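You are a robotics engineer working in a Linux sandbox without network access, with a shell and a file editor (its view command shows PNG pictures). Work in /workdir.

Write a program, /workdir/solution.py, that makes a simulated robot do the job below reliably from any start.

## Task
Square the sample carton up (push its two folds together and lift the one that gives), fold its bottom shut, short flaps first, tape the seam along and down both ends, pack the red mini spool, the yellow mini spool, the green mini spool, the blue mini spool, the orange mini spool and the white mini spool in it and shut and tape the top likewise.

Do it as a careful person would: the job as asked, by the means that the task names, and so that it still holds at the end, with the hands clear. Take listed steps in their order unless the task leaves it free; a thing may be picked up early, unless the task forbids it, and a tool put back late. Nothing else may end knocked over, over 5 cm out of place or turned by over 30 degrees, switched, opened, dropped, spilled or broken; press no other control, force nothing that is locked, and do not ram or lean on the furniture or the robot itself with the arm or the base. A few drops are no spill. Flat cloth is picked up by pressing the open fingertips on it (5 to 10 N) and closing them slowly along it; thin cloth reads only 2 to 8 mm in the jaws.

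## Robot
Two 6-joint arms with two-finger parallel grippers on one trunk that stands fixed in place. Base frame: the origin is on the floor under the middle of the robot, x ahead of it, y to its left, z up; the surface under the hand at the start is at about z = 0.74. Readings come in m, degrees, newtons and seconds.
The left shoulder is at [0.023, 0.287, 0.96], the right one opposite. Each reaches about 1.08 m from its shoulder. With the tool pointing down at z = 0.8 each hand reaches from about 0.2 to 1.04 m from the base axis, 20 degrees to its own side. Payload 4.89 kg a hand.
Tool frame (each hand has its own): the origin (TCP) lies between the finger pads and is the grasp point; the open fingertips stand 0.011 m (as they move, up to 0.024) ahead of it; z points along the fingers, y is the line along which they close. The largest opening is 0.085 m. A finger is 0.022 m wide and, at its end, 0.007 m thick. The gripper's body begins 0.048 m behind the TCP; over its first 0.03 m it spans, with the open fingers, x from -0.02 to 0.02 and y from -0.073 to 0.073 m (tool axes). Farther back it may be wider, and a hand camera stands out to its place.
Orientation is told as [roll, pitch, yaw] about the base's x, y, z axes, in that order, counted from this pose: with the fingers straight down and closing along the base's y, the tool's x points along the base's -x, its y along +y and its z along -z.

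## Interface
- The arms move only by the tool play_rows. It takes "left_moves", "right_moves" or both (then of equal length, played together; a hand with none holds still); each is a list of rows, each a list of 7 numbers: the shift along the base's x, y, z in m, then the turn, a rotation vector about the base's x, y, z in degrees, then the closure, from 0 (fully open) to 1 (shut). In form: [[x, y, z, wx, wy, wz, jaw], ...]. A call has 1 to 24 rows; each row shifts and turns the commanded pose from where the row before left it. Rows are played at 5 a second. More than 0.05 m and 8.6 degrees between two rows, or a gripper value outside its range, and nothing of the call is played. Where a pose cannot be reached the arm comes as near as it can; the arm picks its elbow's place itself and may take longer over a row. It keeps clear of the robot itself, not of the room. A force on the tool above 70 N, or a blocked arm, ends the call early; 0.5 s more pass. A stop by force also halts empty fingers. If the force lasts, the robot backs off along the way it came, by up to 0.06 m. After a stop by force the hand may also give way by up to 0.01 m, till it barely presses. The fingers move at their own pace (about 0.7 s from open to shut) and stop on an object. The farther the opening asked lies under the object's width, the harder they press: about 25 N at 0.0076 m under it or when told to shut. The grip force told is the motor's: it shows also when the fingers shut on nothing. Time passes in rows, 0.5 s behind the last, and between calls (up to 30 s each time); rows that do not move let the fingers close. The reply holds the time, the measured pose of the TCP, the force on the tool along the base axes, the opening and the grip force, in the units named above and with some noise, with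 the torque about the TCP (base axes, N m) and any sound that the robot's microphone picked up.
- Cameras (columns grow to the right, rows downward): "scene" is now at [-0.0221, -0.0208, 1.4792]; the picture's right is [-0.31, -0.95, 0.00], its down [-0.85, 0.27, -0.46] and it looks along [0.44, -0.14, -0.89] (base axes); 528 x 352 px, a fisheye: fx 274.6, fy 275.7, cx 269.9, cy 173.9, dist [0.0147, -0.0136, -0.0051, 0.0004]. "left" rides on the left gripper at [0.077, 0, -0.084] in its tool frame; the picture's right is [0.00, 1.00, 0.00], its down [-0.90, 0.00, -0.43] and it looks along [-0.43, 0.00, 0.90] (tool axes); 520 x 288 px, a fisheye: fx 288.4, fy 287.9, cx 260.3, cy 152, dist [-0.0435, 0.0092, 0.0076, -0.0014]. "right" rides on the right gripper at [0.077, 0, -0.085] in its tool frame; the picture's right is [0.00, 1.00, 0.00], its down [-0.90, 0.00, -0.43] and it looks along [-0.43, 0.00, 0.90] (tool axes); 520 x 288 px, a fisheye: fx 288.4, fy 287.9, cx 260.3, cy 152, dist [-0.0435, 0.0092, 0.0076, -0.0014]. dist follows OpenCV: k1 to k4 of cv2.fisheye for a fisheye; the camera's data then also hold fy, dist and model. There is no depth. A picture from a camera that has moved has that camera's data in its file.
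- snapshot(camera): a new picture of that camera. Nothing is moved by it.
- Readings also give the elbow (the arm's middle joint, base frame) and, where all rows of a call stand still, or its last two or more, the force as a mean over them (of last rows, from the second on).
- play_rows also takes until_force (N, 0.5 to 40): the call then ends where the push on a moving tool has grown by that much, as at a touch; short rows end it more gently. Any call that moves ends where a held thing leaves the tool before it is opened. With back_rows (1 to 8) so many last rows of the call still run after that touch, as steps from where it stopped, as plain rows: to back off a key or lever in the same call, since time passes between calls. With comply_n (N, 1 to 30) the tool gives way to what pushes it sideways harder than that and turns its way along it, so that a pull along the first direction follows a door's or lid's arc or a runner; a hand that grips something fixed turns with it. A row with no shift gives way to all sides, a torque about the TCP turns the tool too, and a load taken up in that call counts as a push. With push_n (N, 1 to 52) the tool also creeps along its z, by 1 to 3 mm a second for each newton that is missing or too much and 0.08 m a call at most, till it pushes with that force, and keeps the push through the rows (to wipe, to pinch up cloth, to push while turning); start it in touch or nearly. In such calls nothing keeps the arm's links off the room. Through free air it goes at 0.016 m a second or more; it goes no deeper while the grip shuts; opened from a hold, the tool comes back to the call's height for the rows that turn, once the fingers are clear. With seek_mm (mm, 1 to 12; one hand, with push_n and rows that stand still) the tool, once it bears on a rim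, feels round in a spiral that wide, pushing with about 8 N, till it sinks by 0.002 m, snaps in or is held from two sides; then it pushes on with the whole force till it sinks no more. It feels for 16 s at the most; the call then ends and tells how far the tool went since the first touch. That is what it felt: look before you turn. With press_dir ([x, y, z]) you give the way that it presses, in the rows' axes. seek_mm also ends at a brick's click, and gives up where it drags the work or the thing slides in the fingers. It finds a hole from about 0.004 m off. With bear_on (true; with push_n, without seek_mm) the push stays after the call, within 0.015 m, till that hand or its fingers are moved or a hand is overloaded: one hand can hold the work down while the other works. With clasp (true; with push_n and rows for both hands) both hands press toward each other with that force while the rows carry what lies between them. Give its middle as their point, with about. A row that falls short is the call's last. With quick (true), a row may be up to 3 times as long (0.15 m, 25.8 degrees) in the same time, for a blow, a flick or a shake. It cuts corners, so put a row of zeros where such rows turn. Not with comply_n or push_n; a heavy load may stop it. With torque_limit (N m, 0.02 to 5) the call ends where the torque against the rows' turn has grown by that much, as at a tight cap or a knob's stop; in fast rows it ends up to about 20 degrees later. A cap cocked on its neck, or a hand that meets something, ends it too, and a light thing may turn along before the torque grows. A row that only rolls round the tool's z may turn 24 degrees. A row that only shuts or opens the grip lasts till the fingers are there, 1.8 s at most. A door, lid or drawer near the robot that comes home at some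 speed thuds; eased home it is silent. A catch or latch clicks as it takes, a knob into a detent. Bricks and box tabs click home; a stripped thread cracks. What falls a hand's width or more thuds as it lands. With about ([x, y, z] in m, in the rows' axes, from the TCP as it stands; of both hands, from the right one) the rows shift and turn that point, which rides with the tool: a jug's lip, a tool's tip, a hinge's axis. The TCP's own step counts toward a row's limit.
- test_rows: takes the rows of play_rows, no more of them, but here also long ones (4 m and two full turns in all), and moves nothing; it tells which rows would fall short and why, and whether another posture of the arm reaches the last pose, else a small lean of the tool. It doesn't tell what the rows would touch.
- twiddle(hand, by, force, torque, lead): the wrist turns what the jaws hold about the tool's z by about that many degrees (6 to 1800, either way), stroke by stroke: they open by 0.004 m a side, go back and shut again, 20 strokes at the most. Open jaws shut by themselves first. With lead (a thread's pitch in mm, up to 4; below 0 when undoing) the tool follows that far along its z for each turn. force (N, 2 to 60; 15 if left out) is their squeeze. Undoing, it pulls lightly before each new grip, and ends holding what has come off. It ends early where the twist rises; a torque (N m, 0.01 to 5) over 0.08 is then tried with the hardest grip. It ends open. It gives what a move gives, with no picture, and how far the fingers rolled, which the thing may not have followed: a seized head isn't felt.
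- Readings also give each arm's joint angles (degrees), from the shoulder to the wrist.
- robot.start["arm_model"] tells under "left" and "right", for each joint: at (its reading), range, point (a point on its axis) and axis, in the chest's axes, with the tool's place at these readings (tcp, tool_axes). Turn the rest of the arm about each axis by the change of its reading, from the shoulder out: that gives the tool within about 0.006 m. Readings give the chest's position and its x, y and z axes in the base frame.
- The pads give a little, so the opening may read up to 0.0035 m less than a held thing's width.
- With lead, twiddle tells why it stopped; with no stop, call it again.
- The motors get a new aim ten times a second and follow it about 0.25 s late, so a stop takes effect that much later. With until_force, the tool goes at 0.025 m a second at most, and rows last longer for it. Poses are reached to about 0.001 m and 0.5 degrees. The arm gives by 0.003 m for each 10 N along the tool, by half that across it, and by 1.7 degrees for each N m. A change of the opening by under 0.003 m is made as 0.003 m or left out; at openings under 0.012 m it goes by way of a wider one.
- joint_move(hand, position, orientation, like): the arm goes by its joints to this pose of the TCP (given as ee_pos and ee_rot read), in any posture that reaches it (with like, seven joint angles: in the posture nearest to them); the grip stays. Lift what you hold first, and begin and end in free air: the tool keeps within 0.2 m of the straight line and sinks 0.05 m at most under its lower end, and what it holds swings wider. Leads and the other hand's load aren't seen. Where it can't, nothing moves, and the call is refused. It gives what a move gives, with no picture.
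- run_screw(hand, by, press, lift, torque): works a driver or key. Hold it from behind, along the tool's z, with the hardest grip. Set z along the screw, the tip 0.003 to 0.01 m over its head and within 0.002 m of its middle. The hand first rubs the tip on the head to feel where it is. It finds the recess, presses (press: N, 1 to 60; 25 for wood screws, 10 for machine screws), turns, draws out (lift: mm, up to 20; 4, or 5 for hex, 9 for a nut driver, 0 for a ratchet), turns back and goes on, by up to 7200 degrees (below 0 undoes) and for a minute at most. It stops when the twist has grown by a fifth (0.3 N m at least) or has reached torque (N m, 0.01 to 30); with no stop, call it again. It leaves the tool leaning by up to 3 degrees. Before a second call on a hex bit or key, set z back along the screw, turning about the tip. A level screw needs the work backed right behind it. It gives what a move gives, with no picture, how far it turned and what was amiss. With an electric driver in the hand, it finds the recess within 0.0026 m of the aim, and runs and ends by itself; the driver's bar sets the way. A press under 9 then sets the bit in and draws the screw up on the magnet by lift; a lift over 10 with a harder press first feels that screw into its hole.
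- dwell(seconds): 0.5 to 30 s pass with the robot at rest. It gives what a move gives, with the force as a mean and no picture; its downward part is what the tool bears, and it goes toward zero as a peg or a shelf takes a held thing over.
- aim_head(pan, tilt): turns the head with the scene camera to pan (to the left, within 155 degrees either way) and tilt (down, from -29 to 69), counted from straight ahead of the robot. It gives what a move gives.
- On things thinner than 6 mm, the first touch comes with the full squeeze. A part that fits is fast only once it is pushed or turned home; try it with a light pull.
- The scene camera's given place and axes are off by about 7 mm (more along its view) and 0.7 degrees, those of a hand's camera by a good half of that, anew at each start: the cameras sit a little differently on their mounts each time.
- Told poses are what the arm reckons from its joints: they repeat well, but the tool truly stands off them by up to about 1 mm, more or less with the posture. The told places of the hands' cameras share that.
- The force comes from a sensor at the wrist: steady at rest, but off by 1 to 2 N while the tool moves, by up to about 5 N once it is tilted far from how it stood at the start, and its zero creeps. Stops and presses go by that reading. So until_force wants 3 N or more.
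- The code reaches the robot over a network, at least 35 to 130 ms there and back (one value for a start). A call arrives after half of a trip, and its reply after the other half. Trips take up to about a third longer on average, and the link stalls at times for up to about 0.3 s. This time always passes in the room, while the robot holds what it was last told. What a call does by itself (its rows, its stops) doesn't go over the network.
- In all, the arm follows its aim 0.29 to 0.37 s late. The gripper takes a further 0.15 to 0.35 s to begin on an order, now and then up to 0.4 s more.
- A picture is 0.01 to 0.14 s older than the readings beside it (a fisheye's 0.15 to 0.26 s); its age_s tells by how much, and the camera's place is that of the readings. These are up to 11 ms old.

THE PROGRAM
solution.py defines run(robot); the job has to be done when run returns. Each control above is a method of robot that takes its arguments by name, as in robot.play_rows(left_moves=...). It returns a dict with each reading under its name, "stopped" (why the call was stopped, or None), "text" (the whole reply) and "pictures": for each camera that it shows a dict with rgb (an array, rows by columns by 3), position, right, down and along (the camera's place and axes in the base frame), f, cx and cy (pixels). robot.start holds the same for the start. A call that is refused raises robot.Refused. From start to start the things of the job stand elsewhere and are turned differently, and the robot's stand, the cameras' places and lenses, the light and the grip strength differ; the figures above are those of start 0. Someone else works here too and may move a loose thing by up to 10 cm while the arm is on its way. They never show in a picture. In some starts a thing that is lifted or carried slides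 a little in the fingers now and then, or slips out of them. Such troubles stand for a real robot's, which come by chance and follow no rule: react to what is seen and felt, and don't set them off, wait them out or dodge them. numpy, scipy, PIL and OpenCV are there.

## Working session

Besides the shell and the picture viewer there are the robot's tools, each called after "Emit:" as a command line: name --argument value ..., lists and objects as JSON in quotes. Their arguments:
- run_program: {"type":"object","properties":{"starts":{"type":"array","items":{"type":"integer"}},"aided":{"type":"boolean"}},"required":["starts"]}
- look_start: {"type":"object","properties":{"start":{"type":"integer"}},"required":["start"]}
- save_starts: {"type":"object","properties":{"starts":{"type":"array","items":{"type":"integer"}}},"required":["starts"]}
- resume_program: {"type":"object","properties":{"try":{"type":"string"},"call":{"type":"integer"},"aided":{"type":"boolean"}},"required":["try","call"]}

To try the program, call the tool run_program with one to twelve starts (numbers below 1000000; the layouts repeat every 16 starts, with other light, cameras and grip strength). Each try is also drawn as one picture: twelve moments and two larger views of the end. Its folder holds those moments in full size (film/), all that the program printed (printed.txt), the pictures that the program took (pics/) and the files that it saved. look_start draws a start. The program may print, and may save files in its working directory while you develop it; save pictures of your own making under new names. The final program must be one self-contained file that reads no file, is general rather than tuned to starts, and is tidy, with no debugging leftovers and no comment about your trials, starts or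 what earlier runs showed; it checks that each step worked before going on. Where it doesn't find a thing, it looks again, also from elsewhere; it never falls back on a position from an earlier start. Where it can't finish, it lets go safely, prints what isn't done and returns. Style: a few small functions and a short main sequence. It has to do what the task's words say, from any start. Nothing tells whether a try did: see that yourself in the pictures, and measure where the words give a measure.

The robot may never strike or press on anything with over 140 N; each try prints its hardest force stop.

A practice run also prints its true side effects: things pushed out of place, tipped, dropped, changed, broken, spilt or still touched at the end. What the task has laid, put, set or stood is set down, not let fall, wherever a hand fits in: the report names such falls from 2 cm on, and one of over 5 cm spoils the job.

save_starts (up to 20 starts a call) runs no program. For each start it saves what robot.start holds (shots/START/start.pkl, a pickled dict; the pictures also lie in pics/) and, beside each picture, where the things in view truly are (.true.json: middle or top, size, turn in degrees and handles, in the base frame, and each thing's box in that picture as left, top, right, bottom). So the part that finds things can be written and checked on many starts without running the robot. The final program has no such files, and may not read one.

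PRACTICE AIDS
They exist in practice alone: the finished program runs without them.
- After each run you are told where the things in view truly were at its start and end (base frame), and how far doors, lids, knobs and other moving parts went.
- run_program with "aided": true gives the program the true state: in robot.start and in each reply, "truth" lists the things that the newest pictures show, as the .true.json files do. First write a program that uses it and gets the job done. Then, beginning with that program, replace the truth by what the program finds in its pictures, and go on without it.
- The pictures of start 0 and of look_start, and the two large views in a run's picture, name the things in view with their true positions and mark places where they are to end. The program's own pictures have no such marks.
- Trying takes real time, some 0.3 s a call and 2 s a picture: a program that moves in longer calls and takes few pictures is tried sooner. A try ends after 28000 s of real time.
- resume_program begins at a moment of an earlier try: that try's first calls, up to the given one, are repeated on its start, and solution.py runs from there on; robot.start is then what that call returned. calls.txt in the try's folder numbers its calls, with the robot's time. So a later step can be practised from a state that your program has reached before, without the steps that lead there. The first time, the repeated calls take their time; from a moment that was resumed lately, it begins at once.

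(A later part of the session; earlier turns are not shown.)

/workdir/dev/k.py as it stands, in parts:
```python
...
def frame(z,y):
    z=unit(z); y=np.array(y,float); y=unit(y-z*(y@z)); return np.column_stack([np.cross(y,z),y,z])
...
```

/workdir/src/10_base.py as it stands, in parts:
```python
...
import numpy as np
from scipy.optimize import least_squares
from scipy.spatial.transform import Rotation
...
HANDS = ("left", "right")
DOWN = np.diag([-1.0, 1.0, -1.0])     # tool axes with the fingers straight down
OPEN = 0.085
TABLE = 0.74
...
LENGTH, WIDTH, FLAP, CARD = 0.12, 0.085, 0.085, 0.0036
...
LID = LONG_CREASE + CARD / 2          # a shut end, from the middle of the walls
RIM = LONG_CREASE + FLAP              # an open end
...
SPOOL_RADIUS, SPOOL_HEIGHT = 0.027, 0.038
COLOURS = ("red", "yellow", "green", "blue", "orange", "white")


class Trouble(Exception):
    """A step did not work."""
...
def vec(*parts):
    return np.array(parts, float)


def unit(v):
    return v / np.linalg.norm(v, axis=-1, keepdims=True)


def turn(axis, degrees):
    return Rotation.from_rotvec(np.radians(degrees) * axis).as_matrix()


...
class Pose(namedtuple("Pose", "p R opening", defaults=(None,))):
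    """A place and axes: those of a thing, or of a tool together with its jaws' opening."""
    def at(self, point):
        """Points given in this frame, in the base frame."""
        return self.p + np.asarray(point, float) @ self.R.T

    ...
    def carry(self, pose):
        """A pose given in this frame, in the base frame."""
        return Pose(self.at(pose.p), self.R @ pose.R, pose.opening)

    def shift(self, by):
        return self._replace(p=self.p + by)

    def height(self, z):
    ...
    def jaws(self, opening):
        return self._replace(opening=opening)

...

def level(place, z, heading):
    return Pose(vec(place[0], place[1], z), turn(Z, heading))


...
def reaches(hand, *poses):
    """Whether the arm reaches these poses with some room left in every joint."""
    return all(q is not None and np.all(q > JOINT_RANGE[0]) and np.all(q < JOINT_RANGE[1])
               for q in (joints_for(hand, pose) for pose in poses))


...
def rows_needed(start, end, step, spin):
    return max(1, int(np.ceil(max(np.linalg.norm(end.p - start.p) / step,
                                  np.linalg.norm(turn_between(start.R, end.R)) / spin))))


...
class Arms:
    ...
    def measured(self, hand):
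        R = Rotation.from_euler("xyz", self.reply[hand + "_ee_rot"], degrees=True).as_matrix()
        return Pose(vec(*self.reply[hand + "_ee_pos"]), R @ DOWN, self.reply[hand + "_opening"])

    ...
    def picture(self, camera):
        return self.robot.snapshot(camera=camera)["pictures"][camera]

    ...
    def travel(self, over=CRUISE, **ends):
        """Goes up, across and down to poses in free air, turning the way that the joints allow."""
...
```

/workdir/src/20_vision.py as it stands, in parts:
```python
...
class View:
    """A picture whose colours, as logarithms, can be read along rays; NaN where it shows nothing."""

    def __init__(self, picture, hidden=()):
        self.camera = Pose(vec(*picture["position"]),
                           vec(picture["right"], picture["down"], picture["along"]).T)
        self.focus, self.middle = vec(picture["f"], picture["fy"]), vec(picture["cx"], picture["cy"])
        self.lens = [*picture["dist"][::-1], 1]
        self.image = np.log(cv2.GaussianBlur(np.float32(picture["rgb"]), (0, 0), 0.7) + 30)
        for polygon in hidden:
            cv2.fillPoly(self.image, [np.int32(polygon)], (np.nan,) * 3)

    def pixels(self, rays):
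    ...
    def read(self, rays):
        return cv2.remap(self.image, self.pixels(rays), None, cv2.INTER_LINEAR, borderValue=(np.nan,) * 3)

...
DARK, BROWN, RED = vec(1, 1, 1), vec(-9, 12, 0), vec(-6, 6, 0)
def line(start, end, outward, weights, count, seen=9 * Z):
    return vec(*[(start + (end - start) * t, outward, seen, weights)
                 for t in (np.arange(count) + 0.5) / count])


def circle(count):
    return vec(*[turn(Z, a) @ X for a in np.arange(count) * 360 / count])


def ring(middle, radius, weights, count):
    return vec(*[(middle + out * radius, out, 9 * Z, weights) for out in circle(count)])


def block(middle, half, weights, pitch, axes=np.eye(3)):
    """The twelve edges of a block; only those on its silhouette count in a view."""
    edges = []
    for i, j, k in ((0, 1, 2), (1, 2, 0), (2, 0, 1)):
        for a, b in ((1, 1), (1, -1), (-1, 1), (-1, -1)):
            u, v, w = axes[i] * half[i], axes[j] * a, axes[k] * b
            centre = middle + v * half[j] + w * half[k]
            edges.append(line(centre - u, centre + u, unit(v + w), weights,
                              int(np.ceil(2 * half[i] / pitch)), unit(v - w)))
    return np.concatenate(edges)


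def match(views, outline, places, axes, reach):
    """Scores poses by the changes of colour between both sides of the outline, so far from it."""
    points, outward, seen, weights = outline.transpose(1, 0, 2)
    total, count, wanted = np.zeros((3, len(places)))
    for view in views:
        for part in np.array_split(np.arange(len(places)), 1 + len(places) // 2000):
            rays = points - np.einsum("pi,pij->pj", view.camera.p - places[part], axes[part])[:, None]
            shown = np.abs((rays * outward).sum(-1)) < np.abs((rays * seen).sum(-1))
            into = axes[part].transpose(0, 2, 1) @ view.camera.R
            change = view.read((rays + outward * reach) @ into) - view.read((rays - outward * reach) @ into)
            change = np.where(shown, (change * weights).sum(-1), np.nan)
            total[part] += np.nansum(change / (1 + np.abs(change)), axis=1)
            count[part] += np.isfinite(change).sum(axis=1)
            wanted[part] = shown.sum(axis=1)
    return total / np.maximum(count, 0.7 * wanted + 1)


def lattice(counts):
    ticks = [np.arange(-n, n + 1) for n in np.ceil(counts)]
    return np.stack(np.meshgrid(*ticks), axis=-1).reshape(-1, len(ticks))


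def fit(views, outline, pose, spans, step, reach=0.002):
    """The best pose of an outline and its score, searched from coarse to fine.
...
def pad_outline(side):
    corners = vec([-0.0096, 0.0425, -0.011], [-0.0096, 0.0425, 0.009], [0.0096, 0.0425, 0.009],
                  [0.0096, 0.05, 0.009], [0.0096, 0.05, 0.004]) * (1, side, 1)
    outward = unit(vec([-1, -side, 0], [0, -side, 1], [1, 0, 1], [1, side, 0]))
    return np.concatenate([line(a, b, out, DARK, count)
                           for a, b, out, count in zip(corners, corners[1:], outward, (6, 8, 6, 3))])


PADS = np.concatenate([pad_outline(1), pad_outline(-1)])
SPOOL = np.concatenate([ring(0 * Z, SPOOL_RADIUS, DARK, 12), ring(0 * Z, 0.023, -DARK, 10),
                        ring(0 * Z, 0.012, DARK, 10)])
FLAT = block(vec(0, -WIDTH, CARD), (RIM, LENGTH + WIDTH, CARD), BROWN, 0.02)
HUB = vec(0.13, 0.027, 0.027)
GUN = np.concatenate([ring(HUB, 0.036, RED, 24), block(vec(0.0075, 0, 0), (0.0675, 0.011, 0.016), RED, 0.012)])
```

View /workdir/pics/v.png

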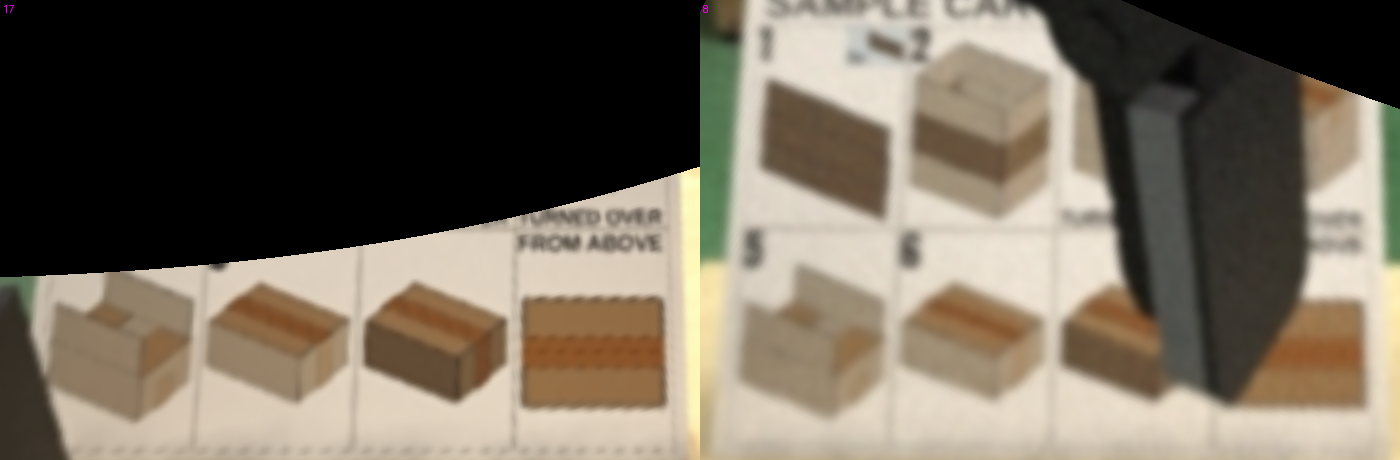

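```bash
cd /workdir
cp src/30_steps.py dev/30_steps_old.py
python3 - <<'EOF'
s=open('src/10_base.py').read()
s=s.replace("from scipy.optimize import least_squares","from scipy.optimize import linear_sum_assignment")
s=s.replace('''    def shift(self, by):
        return self._replace(p=self.p + by)
''','''    def relate(self, pose):
        """A pose given in the base frame, in this frame."""
        return Pose(self.local(pose.p), self.R.T @ pose.R, pose.opening)

    def shift(self, by):
        return self._replace(p=self.p + by)

    def spin(self, degrees):
        return self._replace(R=turn(Z, degrees) @ self.R)
''')
s=s.replace('''def level(place, z, heading):
    return Pose(vec(place[0], place[1], z), turn(Z, heading))
''','''def level(place, z, heading=0.0):
    return Pose(vec(place[0], place[1], z), turn(Z, heading))


def apart(places, start, end=None):
    """Distances, seen from above, from a place or from the stretch between two places."""
    offsets = (places - start)[..., :2]
    if end is not None:
        way = (end - start)[:2]
        offsets = offsets - np.clip(offsets @ way / (way @ way + 1e-9), 0, 1)[..., None] * way
    return np.linalg.norm(offsets, axis=-1)
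''')
s=s.replace('''COLOURS = ("red", "yellow", "green", "blue", "orange", "white")
''','''# The spools in the order of packing, with the logarithms of red over green and green over blue.
COLOURS = {"red": (0.63, 0.05), "yellow": (0.07, 0.53), "green": (-0.42, 0.33),
           "blue": (-0.18, -0.36), "orange": (0.31, 0.33), "white": (0.0, 0.0)}
''')
open('src/10_base.py','w').write(s)

s=open('src/20_vision.py').read()
s=s.replace('''    def __init__(self, picture, hidden=()):
''','''    def __init__(self, picture):
''').replace('''        for polygon in hidden:
            cv2.fillPoly(self.image, [np.int32(polygon)], (np.nan,) * 3)
''','''
    def hide(self, polygons):
        cv2.fillPoly(self.image, list(np.int32(polygons)), (np.nan,) * 3)
''')
a=s.index('def block('); b=s.index('def match(')
s=s[:a]+'''def block(middle, half, weights, pitch, axes=np.eye(3)):
    """The twelve edges of a block; only those on its silhouette count in a view."""
    faces = unit(np.linalg.inv(axes).T)
    edges = []
    for i, j, k in ((0, 1, 2), (1, 2, 0), (2, 0, 1)):
        for a, b in ((1, 1), (1, -1), (-1, 1), (-1, -1)):
            centre = middle + a * half[j] * axes[j] + b * half[k] * axes[k]
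            outward, seen = a * faces[j] + b * faces[k], a * faces[j] - b * faces[k]
            edges.append(line(centre - half[i] * axes[i], centre + half[i] * axes[i], unit(outward), weights,
                              round(2 * half[i] / pitch) or 1, seen / np.linalg.norm(outward)))
    return np.concatenate(edges)


'''+s[b:]
a=s.index('PADS = ')
s=s[:a]+'''PADS = np.concatenate([pad_outline(1), pad_outline(-1)])
FINGER_IN_PICTURE = vec((0, 288), (0, 235), (80, 215), (105, 175), (150, 175), (172, 225), (155, 288))
TABLE_CORNER = np.concatenate([line(0 * X, -1.2 * Y, -X, vec(-3, 1, 0), 30),
                               line(0 * X, 0.5 * X, Y, vec(-3, 1, 0), 15)])

# A spool, from the middle of its top; its black flange looks white where a lamp glares on it.
SPOOL_SHELL = np.concatenate([ring(0 * Z, SPOOL_RADIUS, DARK, 12), vec(*[
    (out * SPOOL_RADIUS - Z * SPOOL_HEIGHT, unit(out - Z), unit(out + Z), DARK) for out in circle(10)])])
SPOOL_LOOKS = (np.concatenate([SPOOL_SHELL, ring(0 * Z, 0.0225, -DARK, 10), ring(0 * Z, 0.0135, DARK, 10)]),
               np.concatenate([SPOOL_SHELL, ring(0 * Z, 0.006, DARK, 10)]))

# The gun's frame has its origin in the handle, x toward the roller and z up as the gun lies.
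GUN_HEIGHT, HUB, HUB_RADIUS = 0.029, vec(0.13, 0.027, 0.0265), 0.0367
ROLLER, ROLLER_RADIUS = vec(0.235, -0.032, 0), 0.012
GUN = np.concatenate([ring(HUB, HUB_RADIUS, RED, 24), block(X * 0.0075, (0.0675, 0.011, 0.016), RED, 0.012)])
HUB_RING = np.concatenate([ring(0 * Z, HUB_RADIUS + offset, weights, 20)
                           for offset, weights in ((0, RED), (0.0007, DARK), (-0.0007, -DARK))])


class Form:
    """A shape that the carton takes: its outline and the height of its frame over the table."""

    def __init__(self, outline, height):
        self.outline, self.height = outline, height
        self.low, self.high = outline[:, 0].min(axis=0), outline[:, 0].max(axis=0)


def tube_form(angle):
    """The lying carton, opened by an angle; the frame is under the middle of the lowest wall."""
    rising = turn(X, 90 - angle) @ Z
    card = CARD * rising[2]
    return Form(block(Z * CARD + rising * WIDTH, (RIM, LENGTH + card, WIDTH + card), BROWN, 0.02,
                      vec(X, Y, rising)), 0.0)


def box_form(low, high):
    return Form(block((vec(*low) + high) / 2, (high - vec(*low)) / 2, BROWN, 0.02), -low[2])


TUBES = {tube_form(angle): angle for angle in (2, 14, 26, 38, 50, 60, 70, 80, 90)}
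FLAT = next(iter(TUBES))
OPEN_ENDED, UPTURNED, UPRIGHT, SHUT = (
    box_form((-WIDTH - CARD, -LENGTH - CARD, -below), (WIDTH + CARD, LENGTH + CARD, above))
    for below, above in ((RIM, RIM), (RIM, LID), (LID, RIM), (LID, LID)))
ON_END = box_form((-RIM, -WIDTH - CARD, -LENGTH - CARD), (LID, WIDTH + CARD, LENGTH + CARD))


# ---------------------------------------------------------------- finding the things

class Scene:
    """Looks for the things and keeps where they were last seen."""

    def __init__(self, arms):
        self.arms = arms
        self.camera_errors = {"scene": 0 * X}
        self.table = self.form = self.carton = self.gun = None
        self.work = self.packing = self.gun_home = None      # places chosen by plan_places
        self.spools, self.packed = {}, []

    def view(self, camera, picture=None, tool=None):
        view = View(picture or self.arms.picture(camera))
        error = self.camera_errors[camera]
        if camera in HANDS:
            error = (tool or self.arms.measured(camera)).R @ error
            view.hide([FINGER_IN_PICTURE, FINGER_IN_PICTURE * (-1, 1) + (view.image.shape[1], 0)])
        view.camera = view.camera.shift(-error)
        return view

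    def look_at(self, hand, target, distance, heading=0.0, leans=range(0, 60, 5)):
        """A view from a hand that looks down at a place, as steeply as the arm reaches."""
        back = vec(0.077, 0, -0.084) + vec(-0.36, 0, 0.93) * distance
        axes = [turn(Z, heading) @ turn(Y, -lean) @ DOWN for lean in leans]
        poses = [Pose(target - R @ back, R, OPEN) for R in axes]
        pose = next((pose for pose in poses if reaches(hand, pose)), poses[-1])
        if rows_needed(self.arms.goal[hand], pose, 0.03, 6) > 1:
            self.arms.travel(**{hand: pose})
        return self.view(hand)

    def calibrate(self, hand, shots):
        """Tells from the fingertips in its pictures how far a hand's camera sits off its told place."""
        views = [View(picture) for picture, _ in shots]
        for view, (_, tool) in zip(views, shots):
            view.camera = tool.relate(view.camera)
        pads, score = fit(views, PADS, level((0, 0), 0), (0.014, 0.014, 0.018, 0, 0, 0), 0.002, 0.0007)
        self.camera_errors[hand] = pads.p * (score > 0.4)

    def survey(self, aside=0.0, hands=HANDS):
        """Views of the whole table from either hand."""
        shots = {hand: [] for hand in hands}
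        for x, y in ((0.52, 0.02), (0.63, 0.2), (0.74, 0.1)):
            places = {"left": vec(x - aside, y + aside, 1.1), "right": vec(x - aside, -0.4 - y - aside, 1.1)}
            self.arms.travel(**{hand: Pose(places[hand], DOWN, OPEN) for hand in hands})
            for hand in hands:
                shots[hand].append((self.arms.picture(hand), self.arms.measured(hand)))
        for hand in set(hands) - set(self.camera_errors):
            self.calibrate(hand, shots[hand])
        return {hand: [self.view(hand, *shot) for shot in shots[hand]] for hand in hands}

    def find_everything(self):
        for aside in (0.0, 0.06, 0.12):
            left, right = self.survey(aside).values()
            self.table, table_score = fit(left[:2] + right[:1], TABLE_CORNER, level((0.57, 0.33), TABLE),
                                          (0.2, 0.25, 0, 0, 0, 10), 0.025)
            self.carton, carton_score = fit([left[0], right[0], right[2]], FLAT.outline,
                                            self.table.carry(level((0.24, -0.52), 0)),
                                            (0.16, 0.25, 0, 0, 0, 60), 0.016)
            self.gun, gun_score = fit(right, GUN, self.table.carry(level((0.17, -0.92), GUN_HEIGHT)),
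                                      (0.18, 0.25, 0, 0, 0, 70), 0.012)
            self.form = FLAT
            self.find_spools(left)
            if min(table_score, carton_score, gun_score) > 0.27 and len(self.spools) == len(COLOURS):
                return
        raise Trouble("not all things were found")

    def find_spools(self, views):
        """Notes, by their colours, the spools that stand on the table."""
        places = self.table.at(vec(0.27, -0.45, SPOOL_HEIGHT) + lattice((87, 147, 0)) * 0.003)
        places = places[self.carton_gap(places - Z * SPOOL_HEIGHT) > 0.015]
        axes = np.broadcast_to(np.eye(3), (len(places), 3, 3))
        scores = np.max([match(views, look, places, axes, 0.0025) for look in SPOOL_LOOKS], axis=0)
        wanted, found = [colour for colour in COLOURS if colour not in self.packed], []
        while len(found) < len(wanted) and scores.max() > 0.25:
            found.append(places[scores.argmax()])
            scores[apart(places, found[-1]) < 0.05] = 0
        misfit = np.zeros((len(wanted), len(found)))
        for column, place in enumerate(found):
            colours = np.concatenate([view.colours(place + circle(12) * 0.018) for view in views])
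            tint = np.nanmedian(-np.diff(colours), axis=0)
            misfit[:, column] = [np.sum((tint - COLOURS[colour]) ** 2) for colour in wanted]
        self.spools = {wanted[row]: found[column] for row, column in zip(*linear_sum_assignment(misfit))}

    def spool_under(self, hand, place):
        """Where a spool stands that is expected under a hand, or None."""
        view = self.view(hand)
        spool, score = max((fit([view], look, level(place, place[2]), (0.025, 0.025, 0, 0, 0, 0), 0.002, 0.0015)
                            for look in SPOOL_LOOKS), key=lambda found: found[1])
        return spool.p if score > 0.3 else None

    def find_carton(self, headings, place=None):
        """Tells which form the carton has, out of those that are given with their expected headings."""
        place = self.carton.p if place is None else place
        top = max(form.height + form.high[2] for form in headings)
        for look, (distance, heading) in enumerate(((0.4, 0), (0.5, 35), (0.5, -30))):
            view = self.look_at("right", level(place, TABLE + top / 2).p, distance + top / 3, heading)
            spans = (0.12, 0.12, 0, 0, 0, 20) if look == 0 else (0.22, 0.22, 0, 0, 0, 60)
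            fits = {form: fit([view], form.outline, level(place, TABLE + form.height, heading), spans, 0.014)
                    for form, heading in headings.items()}
            form = max(fits, key=lambda form: fits[form][1])
            if fits[form][1] > 0.3:
                self.form, self.carton = form, fits[form][0]
                return form
        raise Trouble("the carton was not found")

    def carton_gap(self, points):
        local = self.carton.local(points)
        return np.maximum(self.form.low - local, local - self.form.high).max(axis=-1)

    def gun_under_hand(self):
        gun, score = fit([self.view("right")], GUN, self.gun, (0.1, 0.1, 0, 0, 0, 20), 0.008)
        return gun if score > 0.45 else None

    def find_gun(self):
        for distance, heading in ((0.42, 0), (0.55, 30)):
            view = self.look_at("right", self.gun.at(HUB), distance, heading)
            gun, score = fit([view], GUN, self.gun, (0.3, 0.35, 0, 0, 0, 180), 0.014)
            if score > 0.35:
                self.gun = gun
                return
        raise Trouble("the gun was not found")

    def gun_in_hand(self, grasp):
        """The tool's pose in the gun's frame, which was about the given one."""
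        tool = self.arms.goal["right"]
        hub = self.arms.measured("right").carry(grasp.relate(Pose(HUB, np.eye(3))))
        seen, score = fit([self.view("right")], HUB_RING, hub, (0.024, 0.002, 0.02, 0, 12, 0), 0.002, 0.0007)
        if score < 0.4:
            raise Trouble("the gun does not sit well in the hand")
        return seen.relate(self.arms.measured("right")).shift(HUB).jaws(tool.opening)
'''
open('src/20_vision.py','w').write(s)
EOF
```

```text
(no output)
```

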